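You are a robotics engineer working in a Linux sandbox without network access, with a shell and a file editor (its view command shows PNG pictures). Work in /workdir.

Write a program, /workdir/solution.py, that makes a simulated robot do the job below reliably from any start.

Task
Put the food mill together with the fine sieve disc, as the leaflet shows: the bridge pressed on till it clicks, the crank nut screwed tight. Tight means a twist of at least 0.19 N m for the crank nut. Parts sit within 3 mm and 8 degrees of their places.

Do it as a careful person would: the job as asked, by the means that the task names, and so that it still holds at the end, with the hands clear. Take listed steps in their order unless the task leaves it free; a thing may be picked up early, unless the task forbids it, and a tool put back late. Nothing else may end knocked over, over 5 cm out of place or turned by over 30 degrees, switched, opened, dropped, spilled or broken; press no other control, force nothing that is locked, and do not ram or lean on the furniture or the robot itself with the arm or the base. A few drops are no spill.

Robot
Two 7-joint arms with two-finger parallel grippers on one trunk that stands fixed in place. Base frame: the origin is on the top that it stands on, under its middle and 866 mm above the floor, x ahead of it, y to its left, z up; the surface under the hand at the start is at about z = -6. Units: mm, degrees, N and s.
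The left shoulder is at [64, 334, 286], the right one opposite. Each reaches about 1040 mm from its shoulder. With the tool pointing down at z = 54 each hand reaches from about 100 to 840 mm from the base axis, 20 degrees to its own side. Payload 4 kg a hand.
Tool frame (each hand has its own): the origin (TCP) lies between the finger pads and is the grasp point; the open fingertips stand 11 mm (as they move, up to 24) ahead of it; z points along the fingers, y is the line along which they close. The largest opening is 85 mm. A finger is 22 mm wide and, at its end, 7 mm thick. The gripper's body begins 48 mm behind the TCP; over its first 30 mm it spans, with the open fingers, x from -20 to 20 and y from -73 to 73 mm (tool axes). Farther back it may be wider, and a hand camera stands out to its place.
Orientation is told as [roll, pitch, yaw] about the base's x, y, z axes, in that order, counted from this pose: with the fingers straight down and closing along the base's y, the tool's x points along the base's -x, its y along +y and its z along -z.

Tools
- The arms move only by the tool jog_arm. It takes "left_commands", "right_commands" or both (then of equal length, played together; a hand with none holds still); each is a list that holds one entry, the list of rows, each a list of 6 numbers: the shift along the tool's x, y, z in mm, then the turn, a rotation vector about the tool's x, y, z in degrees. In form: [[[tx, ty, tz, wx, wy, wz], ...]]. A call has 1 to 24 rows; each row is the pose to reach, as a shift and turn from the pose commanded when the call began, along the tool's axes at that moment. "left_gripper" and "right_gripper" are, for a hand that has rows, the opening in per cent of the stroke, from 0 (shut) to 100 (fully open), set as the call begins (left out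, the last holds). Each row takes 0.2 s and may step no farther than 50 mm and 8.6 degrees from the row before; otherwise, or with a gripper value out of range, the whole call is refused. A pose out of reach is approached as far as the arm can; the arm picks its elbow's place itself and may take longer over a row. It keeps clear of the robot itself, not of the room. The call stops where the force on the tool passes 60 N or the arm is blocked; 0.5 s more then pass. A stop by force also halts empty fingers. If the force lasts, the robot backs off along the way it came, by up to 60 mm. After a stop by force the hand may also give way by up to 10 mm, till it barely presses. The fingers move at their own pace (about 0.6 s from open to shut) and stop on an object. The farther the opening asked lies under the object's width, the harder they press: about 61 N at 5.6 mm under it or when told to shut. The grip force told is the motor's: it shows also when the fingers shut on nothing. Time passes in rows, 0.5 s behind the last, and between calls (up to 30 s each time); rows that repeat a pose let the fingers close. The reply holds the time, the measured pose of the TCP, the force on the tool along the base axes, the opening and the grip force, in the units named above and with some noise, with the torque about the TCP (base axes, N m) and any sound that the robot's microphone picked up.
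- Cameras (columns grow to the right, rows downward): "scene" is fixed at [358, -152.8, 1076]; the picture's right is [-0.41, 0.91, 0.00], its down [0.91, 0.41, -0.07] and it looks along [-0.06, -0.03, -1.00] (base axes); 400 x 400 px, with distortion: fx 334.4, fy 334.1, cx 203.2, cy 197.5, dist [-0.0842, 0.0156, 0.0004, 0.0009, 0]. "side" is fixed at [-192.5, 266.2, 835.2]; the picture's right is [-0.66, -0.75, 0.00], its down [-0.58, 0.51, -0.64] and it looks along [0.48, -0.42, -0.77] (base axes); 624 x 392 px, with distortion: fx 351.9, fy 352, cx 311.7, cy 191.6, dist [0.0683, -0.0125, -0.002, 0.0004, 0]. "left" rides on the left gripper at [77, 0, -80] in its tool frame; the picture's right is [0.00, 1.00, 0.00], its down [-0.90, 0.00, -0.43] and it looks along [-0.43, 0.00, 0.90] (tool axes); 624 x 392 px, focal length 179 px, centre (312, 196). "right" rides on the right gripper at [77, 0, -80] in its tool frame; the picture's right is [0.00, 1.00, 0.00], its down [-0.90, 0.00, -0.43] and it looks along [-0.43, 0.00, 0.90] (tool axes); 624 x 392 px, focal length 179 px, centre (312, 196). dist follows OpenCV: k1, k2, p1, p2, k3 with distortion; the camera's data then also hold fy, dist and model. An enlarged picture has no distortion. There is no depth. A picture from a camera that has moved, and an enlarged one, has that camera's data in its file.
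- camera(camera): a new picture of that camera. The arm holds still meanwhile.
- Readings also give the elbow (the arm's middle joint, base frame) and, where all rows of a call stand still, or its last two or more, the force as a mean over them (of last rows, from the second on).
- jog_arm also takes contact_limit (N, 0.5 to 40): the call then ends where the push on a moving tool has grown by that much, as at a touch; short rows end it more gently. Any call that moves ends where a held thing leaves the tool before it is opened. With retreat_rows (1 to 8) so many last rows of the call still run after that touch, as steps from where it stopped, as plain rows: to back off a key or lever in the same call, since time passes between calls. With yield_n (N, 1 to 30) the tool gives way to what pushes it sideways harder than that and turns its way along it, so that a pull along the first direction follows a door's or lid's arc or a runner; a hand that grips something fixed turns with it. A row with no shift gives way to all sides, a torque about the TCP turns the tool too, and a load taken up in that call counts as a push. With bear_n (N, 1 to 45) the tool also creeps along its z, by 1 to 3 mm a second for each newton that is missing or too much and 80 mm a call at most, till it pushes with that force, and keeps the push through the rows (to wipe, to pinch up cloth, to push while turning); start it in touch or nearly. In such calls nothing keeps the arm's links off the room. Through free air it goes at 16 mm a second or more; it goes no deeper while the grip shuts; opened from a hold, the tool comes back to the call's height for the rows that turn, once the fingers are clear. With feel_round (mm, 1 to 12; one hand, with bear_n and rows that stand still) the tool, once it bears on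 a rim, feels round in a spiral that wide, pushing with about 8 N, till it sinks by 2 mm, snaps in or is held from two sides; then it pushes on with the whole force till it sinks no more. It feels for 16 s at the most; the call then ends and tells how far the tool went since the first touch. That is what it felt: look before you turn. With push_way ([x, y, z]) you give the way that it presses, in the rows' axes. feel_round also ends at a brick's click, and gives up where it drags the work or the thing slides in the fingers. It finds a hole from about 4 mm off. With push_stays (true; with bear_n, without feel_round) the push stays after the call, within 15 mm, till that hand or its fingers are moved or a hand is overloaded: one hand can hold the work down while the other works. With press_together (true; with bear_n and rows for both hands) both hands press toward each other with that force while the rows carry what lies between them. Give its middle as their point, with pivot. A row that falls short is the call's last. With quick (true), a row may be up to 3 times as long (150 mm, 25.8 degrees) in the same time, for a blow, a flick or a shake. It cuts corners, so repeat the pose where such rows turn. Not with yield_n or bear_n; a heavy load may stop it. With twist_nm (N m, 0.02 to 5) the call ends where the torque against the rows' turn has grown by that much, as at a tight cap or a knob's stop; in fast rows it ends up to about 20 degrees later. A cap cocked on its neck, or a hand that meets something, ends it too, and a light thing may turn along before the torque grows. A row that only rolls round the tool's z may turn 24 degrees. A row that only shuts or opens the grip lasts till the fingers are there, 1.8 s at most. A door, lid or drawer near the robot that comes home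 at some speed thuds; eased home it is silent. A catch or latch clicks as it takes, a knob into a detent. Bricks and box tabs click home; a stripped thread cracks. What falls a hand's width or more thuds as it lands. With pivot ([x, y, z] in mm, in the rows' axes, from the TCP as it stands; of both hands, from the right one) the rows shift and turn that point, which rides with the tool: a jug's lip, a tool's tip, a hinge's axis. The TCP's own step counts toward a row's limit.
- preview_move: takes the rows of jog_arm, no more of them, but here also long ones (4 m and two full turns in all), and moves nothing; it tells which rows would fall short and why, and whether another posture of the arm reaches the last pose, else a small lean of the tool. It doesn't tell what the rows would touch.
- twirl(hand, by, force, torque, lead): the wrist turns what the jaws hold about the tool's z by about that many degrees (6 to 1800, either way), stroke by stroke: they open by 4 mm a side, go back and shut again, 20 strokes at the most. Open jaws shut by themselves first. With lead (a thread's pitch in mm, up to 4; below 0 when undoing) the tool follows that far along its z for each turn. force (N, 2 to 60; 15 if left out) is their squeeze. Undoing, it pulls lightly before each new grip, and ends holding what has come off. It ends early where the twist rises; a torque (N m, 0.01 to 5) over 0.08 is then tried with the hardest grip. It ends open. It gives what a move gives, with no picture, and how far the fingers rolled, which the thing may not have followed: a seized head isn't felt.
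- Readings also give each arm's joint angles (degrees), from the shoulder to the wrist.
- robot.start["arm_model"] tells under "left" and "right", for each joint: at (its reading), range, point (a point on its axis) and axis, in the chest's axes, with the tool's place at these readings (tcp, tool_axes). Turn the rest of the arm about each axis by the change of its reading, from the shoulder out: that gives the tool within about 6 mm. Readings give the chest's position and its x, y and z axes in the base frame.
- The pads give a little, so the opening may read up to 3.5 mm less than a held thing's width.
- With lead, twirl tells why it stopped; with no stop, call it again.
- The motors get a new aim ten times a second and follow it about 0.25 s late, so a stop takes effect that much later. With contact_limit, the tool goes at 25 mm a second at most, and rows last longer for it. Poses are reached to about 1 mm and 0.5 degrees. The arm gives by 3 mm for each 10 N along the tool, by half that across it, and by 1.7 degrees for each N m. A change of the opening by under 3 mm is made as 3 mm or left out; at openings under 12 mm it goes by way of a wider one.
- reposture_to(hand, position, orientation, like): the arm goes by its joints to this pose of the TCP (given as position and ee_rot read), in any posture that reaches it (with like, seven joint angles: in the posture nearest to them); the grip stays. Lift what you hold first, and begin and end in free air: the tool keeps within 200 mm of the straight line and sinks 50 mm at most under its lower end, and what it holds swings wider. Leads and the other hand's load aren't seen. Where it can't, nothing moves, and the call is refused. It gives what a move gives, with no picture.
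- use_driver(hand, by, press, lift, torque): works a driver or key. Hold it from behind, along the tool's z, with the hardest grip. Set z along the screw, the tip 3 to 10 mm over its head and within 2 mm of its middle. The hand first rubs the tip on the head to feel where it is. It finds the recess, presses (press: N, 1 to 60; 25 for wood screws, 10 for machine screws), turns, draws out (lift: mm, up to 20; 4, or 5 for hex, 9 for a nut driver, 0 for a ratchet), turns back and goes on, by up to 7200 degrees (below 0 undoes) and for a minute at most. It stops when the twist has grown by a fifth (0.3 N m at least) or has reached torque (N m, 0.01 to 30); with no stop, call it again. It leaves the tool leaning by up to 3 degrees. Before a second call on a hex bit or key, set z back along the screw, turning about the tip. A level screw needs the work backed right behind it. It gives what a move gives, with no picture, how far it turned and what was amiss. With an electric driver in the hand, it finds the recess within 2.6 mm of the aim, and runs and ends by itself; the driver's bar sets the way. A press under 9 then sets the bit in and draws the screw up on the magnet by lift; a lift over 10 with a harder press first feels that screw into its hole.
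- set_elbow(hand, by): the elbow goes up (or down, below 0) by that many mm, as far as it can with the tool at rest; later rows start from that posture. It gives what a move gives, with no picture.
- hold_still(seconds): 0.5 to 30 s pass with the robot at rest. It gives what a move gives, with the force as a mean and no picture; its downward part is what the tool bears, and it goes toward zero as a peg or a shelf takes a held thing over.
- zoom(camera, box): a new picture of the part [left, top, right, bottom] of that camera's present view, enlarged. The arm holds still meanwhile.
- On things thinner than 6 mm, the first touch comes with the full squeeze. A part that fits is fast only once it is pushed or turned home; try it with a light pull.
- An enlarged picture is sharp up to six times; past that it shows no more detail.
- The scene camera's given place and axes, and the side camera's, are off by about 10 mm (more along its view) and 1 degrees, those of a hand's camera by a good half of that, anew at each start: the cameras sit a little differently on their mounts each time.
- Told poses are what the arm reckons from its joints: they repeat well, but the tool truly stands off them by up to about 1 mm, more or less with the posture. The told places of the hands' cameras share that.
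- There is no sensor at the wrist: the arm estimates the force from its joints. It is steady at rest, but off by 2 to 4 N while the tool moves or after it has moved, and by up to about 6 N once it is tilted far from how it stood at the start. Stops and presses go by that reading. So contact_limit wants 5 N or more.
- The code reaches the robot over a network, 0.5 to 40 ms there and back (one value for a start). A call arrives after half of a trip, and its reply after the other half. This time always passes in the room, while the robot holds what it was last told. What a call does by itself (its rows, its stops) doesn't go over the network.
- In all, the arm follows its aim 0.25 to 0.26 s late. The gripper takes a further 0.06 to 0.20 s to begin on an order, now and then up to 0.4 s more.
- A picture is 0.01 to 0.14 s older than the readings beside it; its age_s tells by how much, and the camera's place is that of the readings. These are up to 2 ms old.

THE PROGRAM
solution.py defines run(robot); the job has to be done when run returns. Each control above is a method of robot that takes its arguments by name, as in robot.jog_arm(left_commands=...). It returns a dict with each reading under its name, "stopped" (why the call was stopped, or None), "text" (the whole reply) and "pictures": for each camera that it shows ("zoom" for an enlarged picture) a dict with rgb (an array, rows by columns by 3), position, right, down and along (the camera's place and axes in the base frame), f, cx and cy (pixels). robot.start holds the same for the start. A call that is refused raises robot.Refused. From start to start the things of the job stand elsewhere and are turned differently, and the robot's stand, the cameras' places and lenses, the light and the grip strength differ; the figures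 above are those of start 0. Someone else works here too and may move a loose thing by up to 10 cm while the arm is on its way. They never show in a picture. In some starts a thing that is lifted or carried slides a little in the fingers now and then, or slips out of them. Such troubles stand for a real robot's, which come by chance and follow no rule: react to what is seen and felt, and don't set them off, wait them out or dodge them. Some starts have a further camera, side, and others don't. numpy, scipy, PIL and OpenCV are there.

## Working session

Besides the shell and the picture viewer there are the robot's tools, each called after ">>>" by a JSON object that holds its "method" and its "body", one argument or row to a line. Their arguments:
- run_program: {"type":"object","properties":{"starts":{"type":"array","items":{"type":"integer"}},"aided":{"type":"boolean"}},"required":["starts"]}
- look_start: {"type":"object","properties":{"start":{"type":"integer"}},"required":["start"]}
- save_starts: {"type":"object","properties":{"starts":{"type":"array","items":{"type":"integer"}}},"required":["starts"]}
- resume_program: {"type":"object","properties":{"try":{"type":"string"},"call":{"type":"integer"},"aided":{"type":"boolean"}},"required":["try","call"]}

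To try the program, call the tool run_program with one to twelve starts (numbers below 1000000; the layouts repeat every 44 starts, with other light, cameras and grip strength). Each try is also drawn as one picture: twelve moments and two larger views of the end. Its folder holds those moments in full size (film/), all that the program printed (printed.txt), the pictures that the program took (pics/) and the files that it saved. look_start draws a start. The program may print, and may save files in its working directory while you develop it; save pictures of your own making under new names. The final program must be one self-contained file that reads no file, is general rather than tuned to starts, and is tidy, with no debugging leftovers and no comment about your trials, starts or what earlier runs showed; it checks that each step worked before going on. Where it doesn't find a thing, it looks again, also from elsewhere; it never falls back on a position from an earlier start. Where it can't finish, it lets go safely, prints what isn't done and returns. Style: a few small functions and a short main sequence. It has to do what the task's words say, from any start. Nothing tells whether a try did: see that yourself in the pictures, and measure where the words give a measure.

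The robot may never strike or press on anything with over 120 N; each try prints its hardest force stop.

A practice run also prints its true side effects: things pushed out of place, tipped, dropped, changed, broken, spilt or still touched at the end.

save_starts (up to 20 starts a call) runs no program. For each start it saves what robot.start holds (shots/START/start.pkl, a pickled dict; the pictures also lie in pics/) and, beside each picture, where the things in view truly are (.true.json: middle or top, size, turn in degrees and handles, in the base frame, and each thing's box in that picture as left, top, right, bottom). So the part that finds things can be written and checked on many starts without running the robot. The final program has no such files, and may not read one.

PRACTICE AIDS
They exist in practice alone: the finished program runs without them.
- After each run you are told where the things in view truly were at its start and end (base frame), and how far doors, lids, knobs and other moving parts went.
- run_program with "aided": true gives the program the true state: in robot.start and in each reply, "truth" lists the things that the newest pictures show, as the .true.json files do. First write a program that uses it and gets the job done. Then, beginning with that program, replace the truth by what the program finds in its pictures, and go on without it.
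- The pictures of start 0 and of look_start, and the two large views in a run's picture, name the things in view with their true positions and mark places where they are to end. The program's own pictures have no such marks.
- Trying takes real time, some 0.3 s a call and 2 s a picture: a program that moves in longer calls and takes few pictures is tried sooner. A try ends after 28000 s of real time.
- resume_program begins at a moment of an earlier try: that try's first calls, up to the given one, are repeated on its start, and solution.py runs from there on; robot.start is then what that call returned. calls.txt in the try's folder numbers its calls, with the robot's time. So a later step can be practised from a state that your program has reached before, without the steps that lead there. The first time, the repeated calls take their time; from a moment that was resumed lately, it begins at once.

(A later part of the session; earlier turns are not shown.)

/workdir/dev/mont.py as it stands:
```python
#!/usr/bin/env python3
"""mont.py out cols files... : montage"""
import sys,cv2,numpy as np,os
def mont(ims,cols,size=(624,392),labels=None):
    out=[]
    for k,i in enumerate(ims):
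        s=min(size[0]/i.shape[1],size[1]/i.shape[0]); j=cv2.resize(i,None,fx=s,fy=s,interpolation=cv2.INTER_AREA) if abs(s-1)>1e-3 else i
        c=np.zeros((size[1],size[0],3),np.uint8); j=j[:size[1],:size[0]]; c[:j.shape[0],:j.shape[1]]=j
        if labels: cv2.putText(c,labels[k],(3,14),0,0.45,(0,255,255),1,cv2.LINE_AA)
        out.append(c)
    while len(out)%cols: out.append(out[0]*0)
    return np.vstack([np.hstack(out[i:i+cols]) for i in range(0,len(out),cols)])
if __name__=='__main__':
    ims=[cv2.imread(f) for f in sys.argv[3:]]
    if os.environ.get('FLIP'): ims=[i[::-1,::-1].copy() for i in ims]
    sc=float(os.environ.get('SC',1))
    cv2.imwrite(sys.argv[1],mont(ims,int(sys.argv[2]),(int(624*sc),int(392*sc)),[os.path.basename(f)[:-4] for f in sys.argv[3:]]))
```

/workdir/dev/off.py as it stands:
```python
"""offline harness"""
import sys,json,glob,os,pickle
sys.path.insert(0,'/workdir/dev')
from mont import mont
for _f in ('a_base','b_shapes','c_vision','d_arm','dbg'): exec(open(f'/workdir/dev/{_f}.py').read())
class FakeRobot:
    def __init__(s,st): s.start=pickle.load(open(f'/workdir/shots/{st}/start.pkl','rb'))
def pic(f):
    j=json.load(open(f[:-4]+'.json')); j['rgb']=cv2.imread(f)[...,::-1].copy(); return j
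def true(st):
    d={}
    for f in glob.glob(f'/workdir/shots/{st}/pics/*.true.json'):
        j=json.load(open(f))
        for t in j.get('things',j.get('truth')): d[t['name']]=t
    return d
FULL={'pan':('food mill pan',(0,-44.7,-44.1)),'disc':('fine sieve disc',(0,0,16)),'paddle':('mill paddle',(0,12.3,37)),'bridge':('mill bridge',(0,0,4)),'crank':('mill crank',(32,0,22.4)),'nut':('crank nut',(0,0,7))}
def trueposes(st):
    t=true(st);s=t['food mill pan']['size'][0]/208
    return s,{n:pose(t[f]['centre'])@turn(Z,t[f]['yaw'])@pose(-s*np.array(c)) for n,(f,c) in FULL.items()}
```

```bash
cd /workdir && python3 dev/mont.py tmp/m.png 2 start0/pics/000_scene.png start0/pics/000_side.png start0/pics/000_left.png start0/pics/000_right.png; cat shots/0/pics/000_scene.true.json | head -c 4000; ls runs; ls runs/011_start23 runs/011_start23/pics | head -100; cat runs/011_start23/printed.txt
```

```text
{"time_s": 0.0, "things": [{"name": "food mill pan", "centre": [346.0, -70.0, 47.0], "size": [200.0, 247.0, 108.0], "yaw": -81.0, "tilt": 0, "foot_top_z": [-6.0, 101.0], "box": [194, 186, 263, 269]}, {"name": "fine sieve disc", "centre": [168.0, 180.0, 21.0], "size": [102.0, 102.0, 31.0], "yaw": -136.0, "tilt": 0, "foot_top_z": [6.0, 36.0], "box": [308, 191, 340, 224]}, {"name": "mill paddle", "centre": [335.0, -265.0, 48.0], "size": [94.0, 70.0, 94.0], "yaw": -50.0, "tilt": 21, "foot_top_z": [-17.0, 112.0], "box": [156, 185, 186, 211]}, {"name": "mill crank", "centre": [391.0, -415.0, 36.0], "size": [85.0, 23.0, 43.0], "yaw": -80.0, "tilt": 0, "foot_top_z": [14.0, 57.0], "box": [109, 187, 139, 200]}, {"name": "mill bridge", "centre": [470.0, -335.0, 20.0], "size": [200.0, 25.0, 8.0], "yaw": -80.0, "tilt": 0, "foot_top_z": [16.0, 24.0], "box": [104, 216, 168, 239]}, {"name":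 "crank nut", "centre": [261.0, -474.0, 13.0], "size": [27.0, 27.0, 13.0], "yaw": 109.0, "tilt": 0, "foot_top_z": [6.0, 19.0], "box": [121, 145, 129, 153]}, {"name": "nutcracker lever", "centre": [655.0, 117.0, 189.0], "handles": [[615.0, 110.0, 267.0]], "moves": "turns", "axis": [0.16, -0.99, 0.0], "pivot": [727.0, 129.0, 53.0], "now": -0.0, "shut_open": [0.0, 62.0]}, {"name": "food mill leaflet", "centre": [619.0, -178.0, 126.0], "size": [420.0, 193.0, 265.0], "yaw": -81.0, "tilt": 0, "foot_top_z": [-6.0, 259.0], "box": [60, 243, 215, 356]}, {"name": "hazelnut cup", "centre": [376.0, -571.0, 31.0], "size": [104.0, 72.0, 75.0], "yaw": -111.0, "tilt": 0, "foot_top_z": [-6.0, 69.0], "handles": [[360.0, -613.0, 35.0]], "box": [69, 159, 98, 183]}, {"name": "food mill right board", "centre": [384.0, -351.0, 15.0], "size": [278.0, 299.0, 42.0], "yaw": -80.0, "tilt": 0, "foot_top_z": [-6.0, 36.0], "box": [91, 145, 198, 257]}]}004_start0
005_start34
006_start34
007_start13
007_start34
007_start39
007_start7
008_start23
009_start23
010_start23
011_start23
012_start23
013_start23
014_start23
015_start23
016_start23
017_start23
018_start23
019_start23
020_start23
runs/011_start23:
calls.txt
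film
film.png
ov001_disc.png
ov002_disc.png
ov003_pan.png
ov004_disc.png
ov005_after.png
ov006_after.png
ov007_paddle.png
ov008_paddle.png
ov009_pan.png
ov010_paddle.png
ov011_after.png
ov012_after.png
ov013_bridge.png
ov014_bridge.png
ov015_pan.png
ov016_bridge.png
ov017_after.png
ov018_after.png
ov019_crank.png
ov020_crank.png
ov021_pan.png
ov022_crank.png
ov023_after.png
ov024_after.png
ov025_nut.png
ov026_nut.png
ov027_pan.png
ov028_nut.png
pics
printed.txt
solution.py

runs/011_start23/pics:
000_left.json
000_left.png
000_right.json
000_right.png
000_scene.json
000_scene.png
000_side.json
000_side.png
008_zoom.json
008_zoom.png
010_zoom.json
010_zoom.png
012_zoom.json
012_zoom.png
016_zoom.json
016_zoom.png
019_zoom.json
019_zoom.png
023_zoom.json
023_zoom.png
028_zoom.json
028_zoom.png
030_zoom.json
030_zoom.png
033_zoom.json
033_zoom.png
037_zoom.json
037_zoom.png
041_zoom.json
041_zoom.png
044_zoom.json
044_zoom.png
048_zoom.json
048_zoom.png
053_zoom.json
053_zoom.png
064_zoom.json
064_zoom.png
070_zoom.json
070_zoom.png
071_zoom.json
071_zoom.png
083_zoom.json
083_zoom.png
090_zoom.json
090_zoom.png
094_zoom.json
094_zoom.png
102_zoom.json
102_zoom.png
105_zoom.json
105_zoom.png
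115_zoom.json
115_zoom.png
119_zoom.json
119_zoom.png
120_zoom.json
120_zoom.png
132_zoom.json
132_zoom.png
138_zoom.json
138_zoom.png
142_zoom.json
right 0.5501883655995737 [-0.03 -0.    0.13 -0.   -0.46  0.03 -0.05 -2.98  1.51  0.    0.   -0.37 -2.52] 194.6502507587718 [424.13 140.47  85.84] -98.76795107690235 0.851351015386577
left 0.7237740670106577 [-0.06 -0.01 -0.    0.   -0.47  0.   -0.93  0.7   1.23  0.01  0.    0.12  0.06] 194.77152122969923 [423.72 140.3   86.22] -98.74172338512341 0.862083110212495
disc 0.8884331669439822 [317.48 422.04   4.09] [-0.11  0.02 57.3 ] -6.440470501794126
   at l 87.1 [317.3 421.7  32.6] [0.2, 0.1, -126.2] w 36.3 0.1 F [-0.3 -1.2  0.1] T [-0.02 -0.06 -0.19]
   shut l 89.8 [317.3 421.7  32.7] [0.2, 0.1, -126.2] w 20.3 42.0 F [-0.3 -1.2  0.5] T [ 0.01 -0.07 -0.19]
   lift l 91.7 [317.6 421.4  62.9] [0.2, 0.1, -126.2] w 20.3 41.4 F [-0.7  0.1 -1.1] T [-0.17 -0.03 -0.36]
   inhand 0.75 [ 0.01 -0.02 -0.21  0.03  0.2  -0.03]
   over l 102.7 [423.  140.6  79.4] [0.2, 0.3, 51.3] w 20.3 41.9 F [-1.1 -0.3  0.3] T [-0.04  0.01  0.09]
   inhand 0.72 [ 0.01 -0.02 -0.21  0.12  0.25 -3.05]
   pan 0.83 [-0.3   0.29 -0.28  0.    0.02 -0.09]
   aim 7 [-0.34  0.42 -0.07] [-0.18  0.    0.3 ]
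   down l 115.2 [423.6 140.8  47.3] [0.4, 0.0, 54.1] w 20.3 42.1 F [-1.1 -1.2 -0.4] T [ 0.01 -0.27 -0.06] stopped in row 18 (left hand): the force on the tool changed by as much as was asked; the commanded pose now lies on the row's line, as far along as the tool got
   off [ 0.4  -0.57 -0.41 -0.06 -0.11 -0.2 ]
   inhand 0.43 [-0.47 -0.73 -0.2   2.13 -0.84  0.76]
   off [-0.05 -1.3  -0.4   1.97 -1.15  3.61]
   open l 116.9 [423.6 140.8  47.3] [0.4, 0.0, 54.1] w 31.2 0.1 F [-1.3 -1.3 -1. ] T [ 0.02 -0.32 -0.07]
  after disc 0.72 [ 0.75 -0.7  -0.49  0.22  0.03  0.01]
  after pan 0.8 [-0.37 -0.12 -0.43  0.06  0.04  0.04]
paddle 0.8980281493868449 [296.69 -56.05  16.75] [ 0.01 -0.07 57.3 ] -77.8346310472782
   at r 157.6 [296.  -56.4  71.4] [0.0, 0.2, -78.0] w 30.0 0.0 F [-0.3 -0.4  0.8] T [ 0.04 -0.02  0.08]
   shut r 160.6 [296.1 -56.4  71.4] [0.0, 0.2, -78.0] w 14.0 41.8 F [ 0.  -0.3  1.2] T [ 0.05 -0.01  0.07]
   lift r 162.7 [296.2 -57.  100.9] [0.0, 0.2, -78.0] w 14.0 41.9 F [ 0.1 -0.4 -1.1] T [0.02 0.07 0.06]
   inhand 0.85 [ 0.73  0.3  -0.12  0.45 -0.37  0.09]
   over r 168.5 [423.8 140.5 116.1] [-0.2, 0.7, -98.8] w 14.0 42.3 F [-0.2 -1.   0.1] T [ 0.14 -0.03  0.08]
   inhand 0.79 [ 0.73  0.26 -0.11  0.4  -0.4   0.02]
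   pan 0.88 [ 0.43  0.52  0.02 -0.04  0.04 -0.11]
   aim 7 [0.3  0.08 0.14] [ 0.03 -0.25 -0.08]
   down r 180.4 [423.7 141.2  87.8] [-0.2, 0.6, -98.8] w 14.0 41.7 F [-0.7 -0.7  2.3] T [-0.05 -0.26  0.16] stopped in row 15 (right hand): the force on the tool changed by as much as was asked; the commanded pose now lies on the row's line, as far along as the tool got
   off [ 0.05  0.66  0.24  0.13  0.15 -0.08]
   inhand 0.8 [ 0.69  0.16 -0.09  0.23 -0.39  0.08]
   off [ 0.02  0.56  0.26 -0.04  0.16 -0.02]
   open r 181.9 [423.8 141.2  87.8] [-0.2, 0.6, -98.8] w 23.8 0.1 F [-0.8 -0.4  1.8] T [-0.04 -0.25  0.16]
  after paddle 0.88 [-0.58  0.4   0.19  0.03  0.09 -0.11]
  after disc 0.87 [-0.57 -0.5  -0.24  0.06 -0.11 -0.56]
  after pan 0.85 [ 0.08  0.54 -0.27  0.01  0.07 -0.06]
bridge 0.9644209806747219 [ 419.31 -133.56   13.72] [ 0.26 -0.19 57.3 ] -97.89458704923372
   at r 212.8 [ 419.2 -133.3   32.5] [-0.3, 0.5, -97.9] w 41.0 0.1 F [-1.2 -1.2  0.7] T [ 0.13 -0.25  0.09]
   shut r 215.7 [ 419.2 -133.4   32.5] [-0.3, 0.5, -97.9] w 24.6 41.7 F [-1.3 -1.4  0.8] T [ 0.19 -0.28  0.07]
   lift r 217.6 [ 418.9 -132.9   62.4] [-0.3, 0.5, -97.9] w 24.6 41.6 F [-0.5 -0.8 -0.6] T [-0.01 -0.19  0.06]
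   inhand 0.93 [ 1.12  0.27 -0.02  3.28 -0.66  0.02]
   over r 223.2 [425.1 140.2 146.9] [-3.5, 0.7, -98.9] w 24.6 42.3 F [-1.4 -1.5  0.4] T [ 0.18 -0.31  0.  ]
   inhand 0.91 [ 1.16  0.15 -0.01  1.61 -0.68  0.08]
   pan 0.92 [ 0.28 -0.09  0.08  0.    0.    0.09]
   aim 7 [0.57 0.16 0.18] [ 0.03 -0.1  -0.05]
   down r 234.7 [424.5 141.1 118.5] [-1.5, 0.9, -98.9] w 24.6 41.6 F [-1.4 -0.7  0. ] T [-0.03 -0.24  0.14]
   off [ 0.22 -0.11 13.81  0.03  0.1  -0.06]
   aim 7 [-0.23 -0.24  0.79] [ 0.03 -0.   -0.06]
   down r 245.2 [424.8 141.1 105.9] [-0.9, 0.7, -98.9] w 24.2 41.8 F [-1.6 -1.2  2.5] T [ 0.04 -0.29  0.14] stopped in row 12 (right hand): the force on the tool changed by as much as was asked; the commanded pose now lies on the row's line, as far along as the tool got
   off [ 0.27  0.37  1.21  0.63 -0.1  -0.06]
   inhand 0.89 [ 1.09  0.24  0.05  2.48 -0.65  0.11]
   off [ 0.19  0.47  1.26  1.5  -0.07 -0.04]
   press r 247.5 [424.5 140.6 104.6] [-0.7, 0.6, -98.9] w 24.6 41.9 F [-4.4 -5.2 11.3] T [-0.09 -0.34  0.12] heard: snap
   off [ 0.84  0.22 -0.09  0.83 -0.2  -0.07]
   press r 249.6 [424.7 140.7 104.6] [-0.9, 0.6, -98.9] w 24.6 42.3 F [-6.8 -9.4 23.9] T [-0.21 -0.11  0.14]
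   off [ 0.71  0.33 -0.09  0.63 -0.2  -0.06]
   open r 251.5 [424.5 140.5 104.5] [-0.8, 0.6, -98.9] w 34.3 0.1 F [-0.6 -0.2  0.9] T [ 0.07 -0.1   0.15]
  after bridge 0.95 [-0.12 -0.04  0.25  0.36  0.03 -0.27]
  after paddle 0.81 [ 0.08  0.1   0.15 -0.46  0.13  0.33]
  after disc 0.82 [-0.79  0.38  1.78 -0.93 -1.12  2.57]
  after pan 0.92 [-0.07 -0.08  0.41 -0.09  0.04 -0.13]
crank 0.8828723565042493 [ 330.69 -153.4    12.11] [ 0.15 -0.37 57.3 ] -97.93868551026682
   at r 281.9 [ 331.2 -154.    36.6] [0.2, -0.3, 82.2] w 38.2 0.1 F [-1.  -0.3  1.5] T [ 0.   -0.29  0.07]
   shut r 284.8 [ 331.3 -153.8   36.8] [0.2, -0.3, 81.7] w 22.2 42.4 F [-0.8 -1.3  1.4] T [ 0.12 -0.28  0.07]
   lift r 286.7 [ 331.5 -153.5   66.8] [0.1, -0.4, 81.7] w 22.2 41.1 F [-1.9 -1.5 -0.2] T [ 0.14 -0.31 -0.04]
   inhand 0.92 [-0.36  0.15 -0.3  -0.04  0.17 -0.31]
   over r 294.0 [424.6 140.2 152.3] [-0.4, 0.4, 171.0] w 22.2 41.8 F [-0.9 -1.4  1. ] T [ 0.17 -0.21  0.11]
   inhand 0.84 [-0.36  0.13 -0.29 -0.28  0.2  -0.43]
   pan 0.93 [ 0.02 -0.04 -0.19  0.03  0.01 -0.  ]
   aim 4 [ 0.07 -0.07  0.75] [0.15 0.05 0.05]
   down r 300.6 [423.9 140.8 133. ] [-0.4, -0.3, 172.0] w 22.2 42.0 F [-1.6 -1.2  0.3] T [ 0.17 -0.31 -0.01]
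   off [-0.6  -0.11 12.88 -0.15  0.15  0.05]
   aim 7 [0.57 0.23 0.22] [0.15 0.35 0.05]
   down r 310.9 [424.2 141.  120.1] [-0.5, 0.0, 172.0] w 22.2 41.3 F [-2.  -1.8  4.3] T [ 0.05 -0.2   0.01]
   off [-0.13  0.12 -0.02 -0.05 -0.15  0.05]
   feel r 310.9 [424.2 141.  120.1] [-0.5, 0.0, 172.0] w 22.2 41.3 F [-2.  -1.8  4.3] T [ 0.05 -0.2   0.01]
   inhand 0.86 [-0.1  -0.27 -0.06  0.15 -0.06  0.29]
   off [ 0.13 -0.28  0.2   0.38 -0.42  0.77]
   open r 312.6 [424.2 141.1 117.2] [-0.5, 0.0, 172.0] w 32.8 0.0 F [-1.6 -0.6  1.1] T [ 0.03 -0.32 -0.02]
  after crank 0.59 [1.64 0.1  0.21 0.63 2.96 1.96]
  after bridge 0.87 [-0.09  0.03 -0.22 -0.41 -0.04  0.07]
  after paddle 0.85 [ 0.16 -0.15  0.07 -0.97 -0.02  0.31]
  after disc 0.91 [ 0.72 -0.31 -1.79  0.85  1.71  0.19]
  after pan 0.92 [-0.14  0.09 -0.14  0.03 -0.09  0.37]
nut 0.6701640947620082 [ 205.21 -148.21    4.05] [ 0.08  0.02 57.3 ] 24.838988797989487
   at r 355.6 [ 204.8 -148.4   30.5] [0.0, 0.2, 24.8] w 41.7 0.1 F [-0.6  0.   1.3] T [-0.09 -0.17  0.12]
   shut r 358.4 [ 204.8 -148.4   30.6] [0.0, 0.1, 24.8] w 26.1 42.2 F [-0.4  0.1  1.8] T [-0.09 -0.14  0.12]
   lift r 360.6 [ 205.2 -148.4   61.1] [0.0, 0.1, 24.8] w 26.1 41.2 F [-1.4 -0.8 -0.2] T [-0.03 -0.21 -0.08]
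   inhand 0.67 [ 0.7  -0.28 -0.75 -1.05 -0.37 -4.02]
   over r 371.1 [424.3 141.7 152.6] [1.0, 0.5, -124.4] w 26.1 41.7 F [-2.1 -0.8  1.3] T [-0.03 -0.39  0.06]
   inhand 0.67 [ 0.34  0.05 -0.32  0.14 -0.23 -2.31]
   pan 0.91 [ 0.5  -0.   -0.29  0.    0.01 -0.29]
   aim 7 [-0.47 -0.04 -1.17] [ 0.04  0.09 -0.09]
   down r 381.3 [425.9 142.3 140.4] [-0.1, 0.4, -126.2] w 26.1 41.9 F [-1.9 -1.1  1.9] T [ 0.05 -0.29 -0.02] stopped in row 7 (right hand): the force on the tool changed by as much as was asked; the commanded pose now lies on the row's line, as far along as the tool got
   off [-1.44 -0.23  8.19  0.04  0.11  0.01]
   feel r 381.3 [425.9 142.3 140.4] [-0.1, 0.4, -126.2] w 26.1 41.9 F [-1.9 -1.1  1.9] T [ 0.05 -0.29 -0.02] stopped in row 7 (right hand): the force on the tool changed by as much as was asked; the commanded pose now lies on the row's line, as far along as the tool got
   inhand 0.68 [-0.04  0.01 -0.01 -0.01  0.24 -2.06]
   off [-1.81 -0.29  8.51 -0.12  0.57  0.26]
```

View /workdir/tmp/m.png

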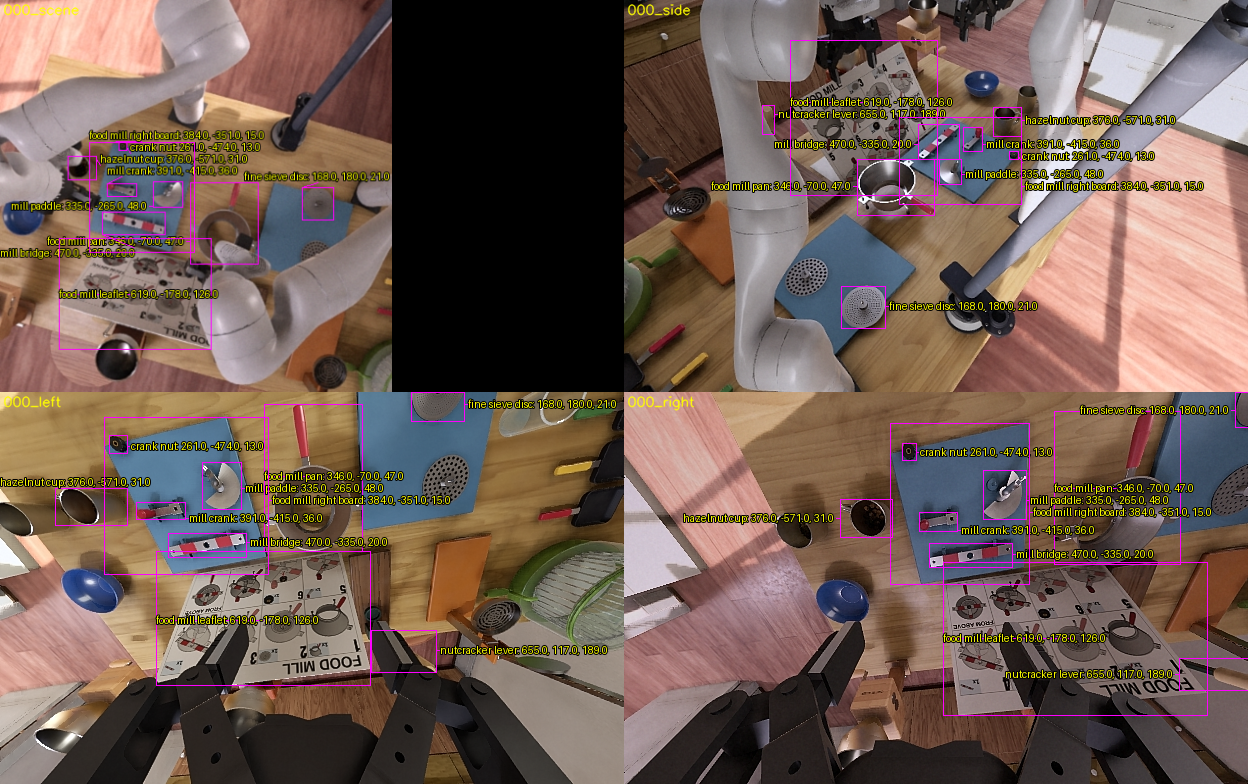

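```bash
cd /workdir && cat tmp/exp2.py; echo ------; cat tmp/exp3.py; echo -----; tail -60 runs/020_start23/printed.txt; head -30 runs/020_start23/calls.txt
```

```text
def run(robot):
    L,R=resumed(robot);A=R;s=.936
    t=truth(robot.camera(camera='right'))['mill crank']
    C=pose(t['centre'])@turn(Z,t['yaw'])@pose(-s*np.array((32,0,22.4)))
    T=np.array([C@pose(s*np.array((64,0,31)))@turn(Y,lean)@DOWN@turn(Z,roll)@pose(-12*Z) for lean in (55,) for roll in (0,180)])
    q,c=L.posture(T);print(q,c,[apply(k,L.mount[None,:3,3]) for k in T])
    T=T[1]
    L.grip(42);L.travel(T@pose(-150*Z));show(L,'pre')
    L.move(T@pose(-40*Z));show(L,'near');snapshot(L,'near',(100,0,524,270))
    L.move(T,step=5,contact_limit=10);show(L,'at')
    L.grip(23);show(L,'cage');snapshot(L,'cage',(100,0,524,270))
    for i in range(10):
        A.note(robot.twirl(hand='right',by=360,force=20,lead=1.0,torque=0.25));show(A,'twirl');snapshot(A,'tw');tr(robot)
        L.note(A.reply);show(L,'left')
        if A.reply['stopped']: break
    snapshot(L,'end',(100,0,524,270))
------
def run(robot):
    robot=Ears(robot);L,R=resumed(robot);A=R;N=('mill bridge','mill paddle','food mill pan');tr(robot,N);show(A)
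    T=A.tool
    A.grip(36);show(A,'open');tr(robot,N)
    A.move(pose(18*Z)@T);A.grip(16);show(A,'narrow');snapshot(A,'a')
    A.move(pose(8*Z)@T,step=2,contact_limit=6);show(A,'touch')
    for f in (6,8,10,12,14,20,30,45):
        A.jog(np.zeros((8,6)),bear_n=f);show(A,'press');tr(robot,N)
    snapshot(A,'b')
-----
      TR ('ridge', [424.0, 141.0, 91.0], -99.0, 1) ('addle', [435.0, 139.0, 68.0], -99.0, 0) ('l pan', [382.0, 147.0, 44.0], -99.0, 0)
    r 246.2 [424.8 141.  106.1] [-0.9, 0.7, -98.9] w 24.2 41.6 F [-1.6 -0.9  2.5] T [ 0.01 -0.29  0.14]
   open r 247.8 [424.9 141.1 105.6] [-1.4, 0.6, -98.9] w 36.3 0.1 F [-1.6 -0.8  1. ] T [ 0.11 -0.21  0.09]
      TR ('ridge', [424.0, 141.0, 91.0], -99.0, 0) ('addle', [435.0, 139.0, 68.0], -99.0, 0) ('l pan', [382.0, 147.0, 44.0], -99.0, 0)
   narrow r 250.1 [424.6 141.  124.4] [-0.9, 0.7, -98.9] w 15.6 0.0 F [-1.8 -0.7  0.7] T [ 0.12 -0.3  -0.01]
   touch r 252.2 [424.7 141.1 116.6] [-0.8, 0.6, -98.9] w 15.6 0.0 F [-2.  -2.2  6. ] T [ 0.03 -0.26  0.11]
   press r 254.3 [424.8 141.1 116.6] [-0.8, 0.6, -98.9] w 15.6 0.0 F [-1.9 -2.5  6.1] T [ 0.07 -0.25  0.12]
      TR ('ridge', [424.0, 141.0, 91.0], -99.0, 0) ('addle', [435.0, 139.0, 68.0], -99.0, 0) ('l pan', [382.0, 147.0, 44.0], -99.0, 0)
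   >>> jog_arm 256.4 heard: snap
   press r 256.4 [425.2 140.6 115.8] [-0.7, 0.6, -98.9] w 15.6 0.1 F [-1.7 -3.2  7.6] T [ 0.05 -0.24  0.08] heard: snap
      TR ('ridge', [424.0, 140.0, 90.0], -99.0, 0) ('addle', [435.0, 139.0, 68.0], -99.0, 1) ('l pan', [382.0, 147.0, 44.0], -99.0, 0)
   press r 258.6 [426.  140.5 115.7] [-0.7, 0.5, -98.9] w 16.0 0.1 F [-2.  -4.9  9.5] T [ 0.02 -0.26  0.07]
      TR ('ridge', [424.0, 140.0, 90.0], -99.0, 0) ('addle', [435.0, 139.0, 68.0], -99.0, 1) ('l pan', [382.0, 147.0, 44.0], -99.0, 0)
   press r 260.7 [426.  140.5 115.7] [-0.7, 0.6, -98.9] w 16.0 0.6 F [-2.3 -4.7 11.9] T [ 0.02 -0.22  0.05]
      TR ('ridge', [424.0, 140.0, 90.0], -99.0, 0) ('addle', [435.0, 139.0, 68.0], -99.0, 1) ('l pan', [382.0, 147.0, 44.0], -99.0, 0)
   press r 262.9 [426.1 140.6 115.6] [-0.7, 0.5, -98.9] w 16.0 1.2 F [-2.9 -6.1 14. ] T [-0.06 -0.21  0.06]
      TR ('ridge', [424.0, 140.0, 90.0], -99.0, 0) ('addle', [435.0, 139.0, 68.0], -99.0, 1) ('l pan', [382.0, 147.0, 44.0], -99.0, 0)
   press r 265.1 [426.2 140.6 115.6] [-0.7, 0.4, -98.9] w 16.4 1.7 F [-4.  -7.9 20.1] T [-0.14 -0.11  0.07]
      TR ('ridge', [424.0, 140.0, 90.0], -99.0, 0) ('addle', [435.0, 140.0, 68.0], -99.0, 1) ('l pan', [382.0, 147.0, 44.0], -99.0, 0)
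   press r 267.2 [426.3 140.7 115.5] [-0.8, 0.5, -98.9] w 16.4 3.5 F [ -4.8 -11.   30.2] T [-0.25  0.07  0.09]
      TR ('ridge', [424.0, 141.0, 90.0], -99.0, 0) ('addle', [435.0, 140.0, 68.0], -99.0, 1) ('l pan', [382.0, 147.0, 44.0], -99.0, 0)
   press r 269.4 [426.1 140.8 115.6] [-0.5, 0.6, -99.0] w 14.4 6.4 F [ -9.6 -15.8  44.2] T [-0.52  0.    0.02]
      TR ('ridge', [424.0, 141.0, 90.0], -99.0, 0) ('addle', [435.0, 139.0, 68.0], -100.0, 1) ('l pan', [382.0, 147.0, 44.0], -99.0, 0)
1 4.7 s reposture_to
2 5.6 s jog_arm
3 9.9 s reposture_to
4 10.9 s jog_arm
5 12.6 s jog_arm
6 12.6 s zoom
7 14.2 s jog_arm
8 14.2 s zoom
9 15.6 s jog_arm
10 15.6 s zoom
11 20.7 s reposture_to
12 21.6 s jog_arm
13 21.7 s zoom
14 24.7 s reposture_to
15 25.6 s jog_arm
16 25.7 s zoom
17 30.2 s reposture_to
18 31.1 s jog_arm
19 31.1 s zoom
20 37.1 s reposture_to
21 38.0 s jog_arm
22 40.2 s jog_arm
23 40.2 s zoom
24 41.8 s jog_arm
25 41.8 s zoom
26 43.4 s jog_arm
27 43.4 s zoom
28 50.8 s reposture_to
29 51.7 s jog_arm
30 51.7 s zoom
```

```bash
cd /workdir && cat > tmp/l.py <<'E'
exec(open('/workdir/dev/off.py').read())
for st in range(44):
    t=true(st);s,P=trueposes(st);r=FakeRobot(st).start
    print(st,'s%.3f'%s,' '.join('%s(%d,%d,%d|%d,%d)'%(n[:3],*t[f]['centre'],t[f]['yaw'],t[f]['tilt']) for n,(f,c) in FULL.items()),'L',np.int32(r['left_position']),'R',np.int32(r['right_position']))
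E
python3 tmp/l.py
```

```text
0 s0.962 pan(346,-70,47|-81,0) dis(168,180,21|-136,0) pad(335,-265,48|-50,21) bri(470,-335,20|-80,0) cra(391,-415,36|-80,0) nut(261,-474,13|109,0) L [455 -67 397] R [ 421 -420  377]
1 s0.947 pan(271,53,53|-89,0) dis(249,243,27|-155,0) pad(281,-116,52|10,21) bri(431,-198,24|-86,0) cra(348,-265,40|-86,0) nut(224,-256,18|-97,0) L [367  85 355] R [ 474 -265  347]
2 s0.986 pan(319,1,53|-83,0) dis(151,210,25|109,13) pad(314,-216,60|-62,0) bri(450,-262,24|-82,0) cra(371,-338,40|-82,0) nut(218,-376,4|14,0) L [537  83 343] R [ 422 -342  315]
3 s0.942 pan(291,185,52|-95,0) dis(211,405,27|-102,0) pad(321,-14,53|-93,21) bri(394,-93,26|-91,0) cra(308,-155,41|-91,0) nut(197,-97,18|12,0) L [403 220 296] R [366 -88 361]
4 s0.990 pan(279,198,54|-95,0) dis(199,395,26|-114,0) pad(299,-4,52|168,21) bri(364,-81,23|-92,0) cra(269,-141,39|-92,0) nut(107,-181,5|-177,0) L [391 240 382] R [371 -59 314]
5 s0.952 pan(359,98,52|-107,0) dis(296,370,26|109,0) pad(271,-75,59|-85,0) bri(372,-166,24|-105,0) cra(275,-202,40|-105,0) nut(131,-112,5|-2,0) L [361 103 364] R [ 430 -160  306]
6 s0.957 pan(319,-48,48|-87,0) dis(163,151,22|133,0) pad(343,-256,47|78,21) bri(426,-293,19|-85,0) cra(343,-361,35|-85,0) nut(218,-303,12|-113,0) L [457 -44 398] R [ 424 -460  314]
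7 s0.947 pan(374,115,51|-88,0) dis(231,338,25|-49,0) pad(348,-119,51|167,21) bri(435,-152,24|-92,0) cra(347,-214,39|-92,0) nut(207,-93,10|-101,90) L [359 111 388] R [ 433 -150  325]
8 s0.952 pan(364,182,44|-93,0) dis(236,374,18|37,0) pad(313,-12,50|-74,0) bri(429,-85,16|-94,0) cra(341,-143,31|-94,0) nut(268,-98,9|138,0) L [317 203 388] R [372 -55 322]
9 s0.933 pan(297,150,44|-85,0) dis(231,415,18|165,0) pad(336,-69,44|38,21) bri(434,-100,18|-86,0) cra(351,-168,33|-86,0) nut(149,-120,-2|-177,0) L [407 212 314] R [ 447 -102  293]
10 s0.986 pan(369,111,54|-102,0) dis(321,310,26|-34,0) pad(280,-81,61|-82,0) bri(397,-173,25|-102,0) cra(293,-216,41|-102,0) nut(118,-215,6|-64,0) L [359 111 399] R [ 406 -215  372]
11 s0.976 pan(354,116,51|-101,0) dis(301,301,24|84,0) pad(271,-67,57|-84,0) bri(373,-161,22|-104,0) cra(275,-202,38|-104,0) nut(165,-133,15|-121,0) L [421 183 339] R [ 403 -220  372]
12 s0.933 pan(342,139,50|-106,0) dis(295,397,24|-37,0) pad(281,-46,49|100,21) bri(364,-154,22|-101,0) cra(265,-200,37|-101,0) nut(183,-236,15|154,0) L [475 262 340] R [ 433 -154  336]
13 s1.000 pan(335,158,54|-92,0) dis(239,363,26|28,0) pad(278,21,48|-60,31) bri(409,-114,25|-90,0) cra(320,-172,41|-90,0) nut(243,-130,18|162,0) L [416 194 390] R [ 358 -111  390]
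14 s0.957 pan(325,112,45|-85,0) dis(220,272,19|9,0) pad(304,-96,53|-66,0) bri(443,-148,18|-86,0) cra(355,-216,34|-86,0) nut(250,-244,11|-165,0) L [419 189 380] R [ 422 -180  380]
15 s0.942 pan(376,126,44|-101,0) dis(287,345,18|141,0) pad(324,-114,45|81,21) bri(417,-145,18|-98,0) cra(316,-193,34|-98,0) nut(202,-127,11|56,0) L [341 157 376] R [ 350 -136  393]
16 s0.947 pan(347,76,43|-96,0) dis(290,388,18|110,0) pad(354,-114,43|-125,21) bri(411,-198,15|-99,0) cra(319,-246,31|-99,0) nut(176,-200,-3|78,0) L [432 156 287] R [ 473 -266  286]
17 s0.952 pan(335,11,51|-84,0) dis(156,192,25|126,0) pad(332,-197,59|-58,0) bri(466,-237,24|-78,0) cra(394,-317,40|-78,0) nut(242,-299,9|-128,45) L [541  49 298] R [ 363 -281  349]
18 s0.962 pan(339,66,48|-104,0) dis(297,275,21|-173,0) pad(255,-111,55|-85,0) bri(357,-205,20|-105,0) cra(258,-244,35|-105,0) nut(117,-209,5|22,43) L [437 142 343] R [ 454 -298  330]
19 s0.928 pan(319,79,47|-97,0) dis(236,315,23|13,0) pad(320,-110,47|167,21) bri(360,-209,20|-100,0) cra(262,-253,35|-100,0) nut(173,-168,13|66,0) L [359 111 389] R [ 376 -263  390]
20 s0.981 pan(284,-19,46|-87,0) dis(152,186,16|-88,10) pad(282,-217,53|-67,0) bri(408,-277,18|-87,0) cra(325,-345,34|-87,0) nut(171,-300,-2|-44,0) L [458  30 368] R [ 411 -473  368]
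21 s0.947 pan(293,112,44|-101,0) dis(248,342,19|170,0) pad(254,-73,51|-80,0) bri(375,-159,17|-100,0) cra(272,-204,32|-100,0) nut(79,-147,-2|97,0) L [434 151 335] R [ 411 -205  362]
22 s0.976 pan(314,-15,52|-93,0) dis(169,179,21|158,8) pad(295,-215,57|-72,0) bri(427,-284,22|-92,0) cra(332,-346,38|-92,0) nut(247,-315,16|96,0) L [542 -30 333] R [ 446 -408  353]
23 s0.938 pan(382,147,44|-99,0) dis(318,422,19|-10,0) pad(307,-54,52|-78,0) bri(420,-134,18|-98,0) cra(327,-183,33|-98,0) nut(205,-149,10|24,0) L [419 188 384] R [ 352 -131  378]
24 s0.957 pan(338,76,46|-102,0) dis(281,402,21|87,0) pad(286,-125,53|-78,0) bri(410,-204,18|-98,0) cra(310,-251,34|-98,0) nut(205,-266,11|155,0) L [443 123 332] R [ 372 -268  355]
25 s0.986 pan(354,102,53|-104,0) dis(297,290,25|162,0) pad(279,-82,53|-40,11) bri(355,-165,23|-104,0) cra(250,-201,39|-104,0) nut(104,-110,4|-154,0) L [428 167 320] R [ 471 -270  298]
26 s0.928 pan(280,142,48|-94,0) dis(190,361,24|157,0) pad(253,-80,49|56,21) bri(342,-145,23|-96,0) cra(243,-198,38|-96,0) nut(101,-196,15|98,0) L [474 263 289] R [ 355 -123  389]
27 s0.986 pan(298,-79,53|-75,0) dis(151,105,25|-104,13) pad(337,-291,59|-58,0) bri(467,-330,24|-78,0) cra(398,-407,40|-78,0) nut(217,-397,5|-78,0) L [456 -52 372] R [ 399 -419  321]
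28 s0.952 pan(279,176,50|-94,0) dis(197,435,24|146,0) pad(321,-57,52|-36,10) bri(401,-119,24|-90,0) cra(315,-183,39|-90,0) nut(213,-214,16|-161,0) L [460 288 337] R [ 442 -124  290]
29 s0.952 pan(333,-62,47|-86,0) dis(159,185,18|147,11) pad(293,-259,55|-69,0) bri(428,-317,20|-89,0) cra(337,-378,36|-89,0) nut(215,-350,13|8,0) L [459   0 369] R [ 434 -451  349]
30 s0.976 pan(329,141,52|-82,0) dis(228,366,25|89,0) pad(320,-73,58|-63,0) bri(452,-124,23|-83,0) cra(373,-198,39|-83,0) nut(251,-146,16|-142,0) L [421 184 379] R [ 415 -194  342]
31 s0.938 pan(356,140,47|-98,0) dis(244,352,21|-5,0) pad(290,-61,54|-74,0) bri(412,-136,20|-94,0) cra(320,-193,35|-94,0) nut(141,-134,1|157,0) L [466 279 309] R [ 425 -174  359]
32 s0.986 pan(316,138,50|-96,0) dis(188,326,22|86,0) pad(329,-15,47|-102,27) bri(410,-138,19|-91,0) cra(325,-200,35|-91,0) nut(156,-199,2|-159,0) L [410 207 375] R [ 419 -188  314]
33 s0.942 pan(259,133,48|-101,0) dis(190,433,22|44,0) pad(295,-34,47|-125,25) bri(367,-142,20|-93,0) cra(280,-200,35|-93,0) nut(111,-161,1|-18,0) L [469 274 359] R [ 423 -178  306]
34 s0.957 pan(354,51,51|-84,0) dis(198,328,24|-121,0) pad(311,-166,59|-66,0) bri(449,-218,24|-86,0) cra(361,-285,39|-86,0) nut(240,-297,16|-176,0) L [360 108 383] R [ 463 -284  360]
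35 s0.962 pan(312,-32,45|-86,0) dis(159,213,18|-66,0) pad(298,-231,51|-62,0) bri(425,-274,16|-82,0) cra(350,-345,32|-82,0) nut(202,-324,3|111,57) L [542  21 330] R [ 461 -459  375]
36 s0.971 pan(373,-47,49|-75,0) dis(179,108,23|73,0) pad(363,-249,57|-56,0) bri(508,-281,21|-76,0) cra(434,-365,37|-76,0) nut(275,-430,1|-125,0) L [540  56 339] R [ 360 -285  352]
37 s0.986 pan(362,145,49|-94,0) dis(271,410,21|84,0) pad(292,-49,56|-74,0) bri(421,-122,21|-93,0) cra(325,-180,37|-93,0) nut(162,-203,6|56,90) L [412 203 371] R [ 420 -187  349]
38 s0.938 pan(332,159,44|-92,0) dis(233,417,18|-58,0) pad(321,-93,44|78,21) bri(377,-126,17|-96,0) cra(284,-179,32|-96,0) nut(133,-181,-2|55,0) L [426 172 302] R [367 -82 332]
39 s0.957 pan(299,91,51|93,0) dis(222,306,25|133,0) pad(241,-122,59|-76,0) bri(368,-198,24|-96,0) cra(269,-247,39|-96,0) nut(118,-192,9|120,49) L [429 163 363] R [ 417 -193  347]
40 s0.981 pan(276,190,51|-75,0) dis(158,445,24|25,0) pad(336,20,50|-126,21) bri(434,-47,21|-80,0) cra(353,-120,37|-80,0) nut(187,-86,6|-30,20) L [379 259 373] R [375 -25 321]
41 s0.976 pan(339,82,45|-83,0) dis(205,337,17|-107,0) pad(366,-54,42|-133,41) bri(456,-178,17|-83,0) cra(372,-247,32|-83,0) nut(288,-303,9|33,0) L [420 185 350] R [ 479 -255  290]
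42 s0.976 pan(332,-79,51|-67,0) dis(202,115,24|171,0) pad(420,-268,50|110,21) bri(513,-320,22|-77,0) cra(435,-398,38|-77,0) nut(330,-362,15|112,0) L [459  -9 402] R [ 451 -431  303]
43 s0.990 pan(294,150,54|-98,0) dis(216,409,25|-11,13) pad(298,-34,53|-92,21) bri(356,-126,24|-96,0) cra(263,-176,40|-96,0) nut(189,-123,17|-117,0) L [406 215 297] R [ 441 -127  344]
```

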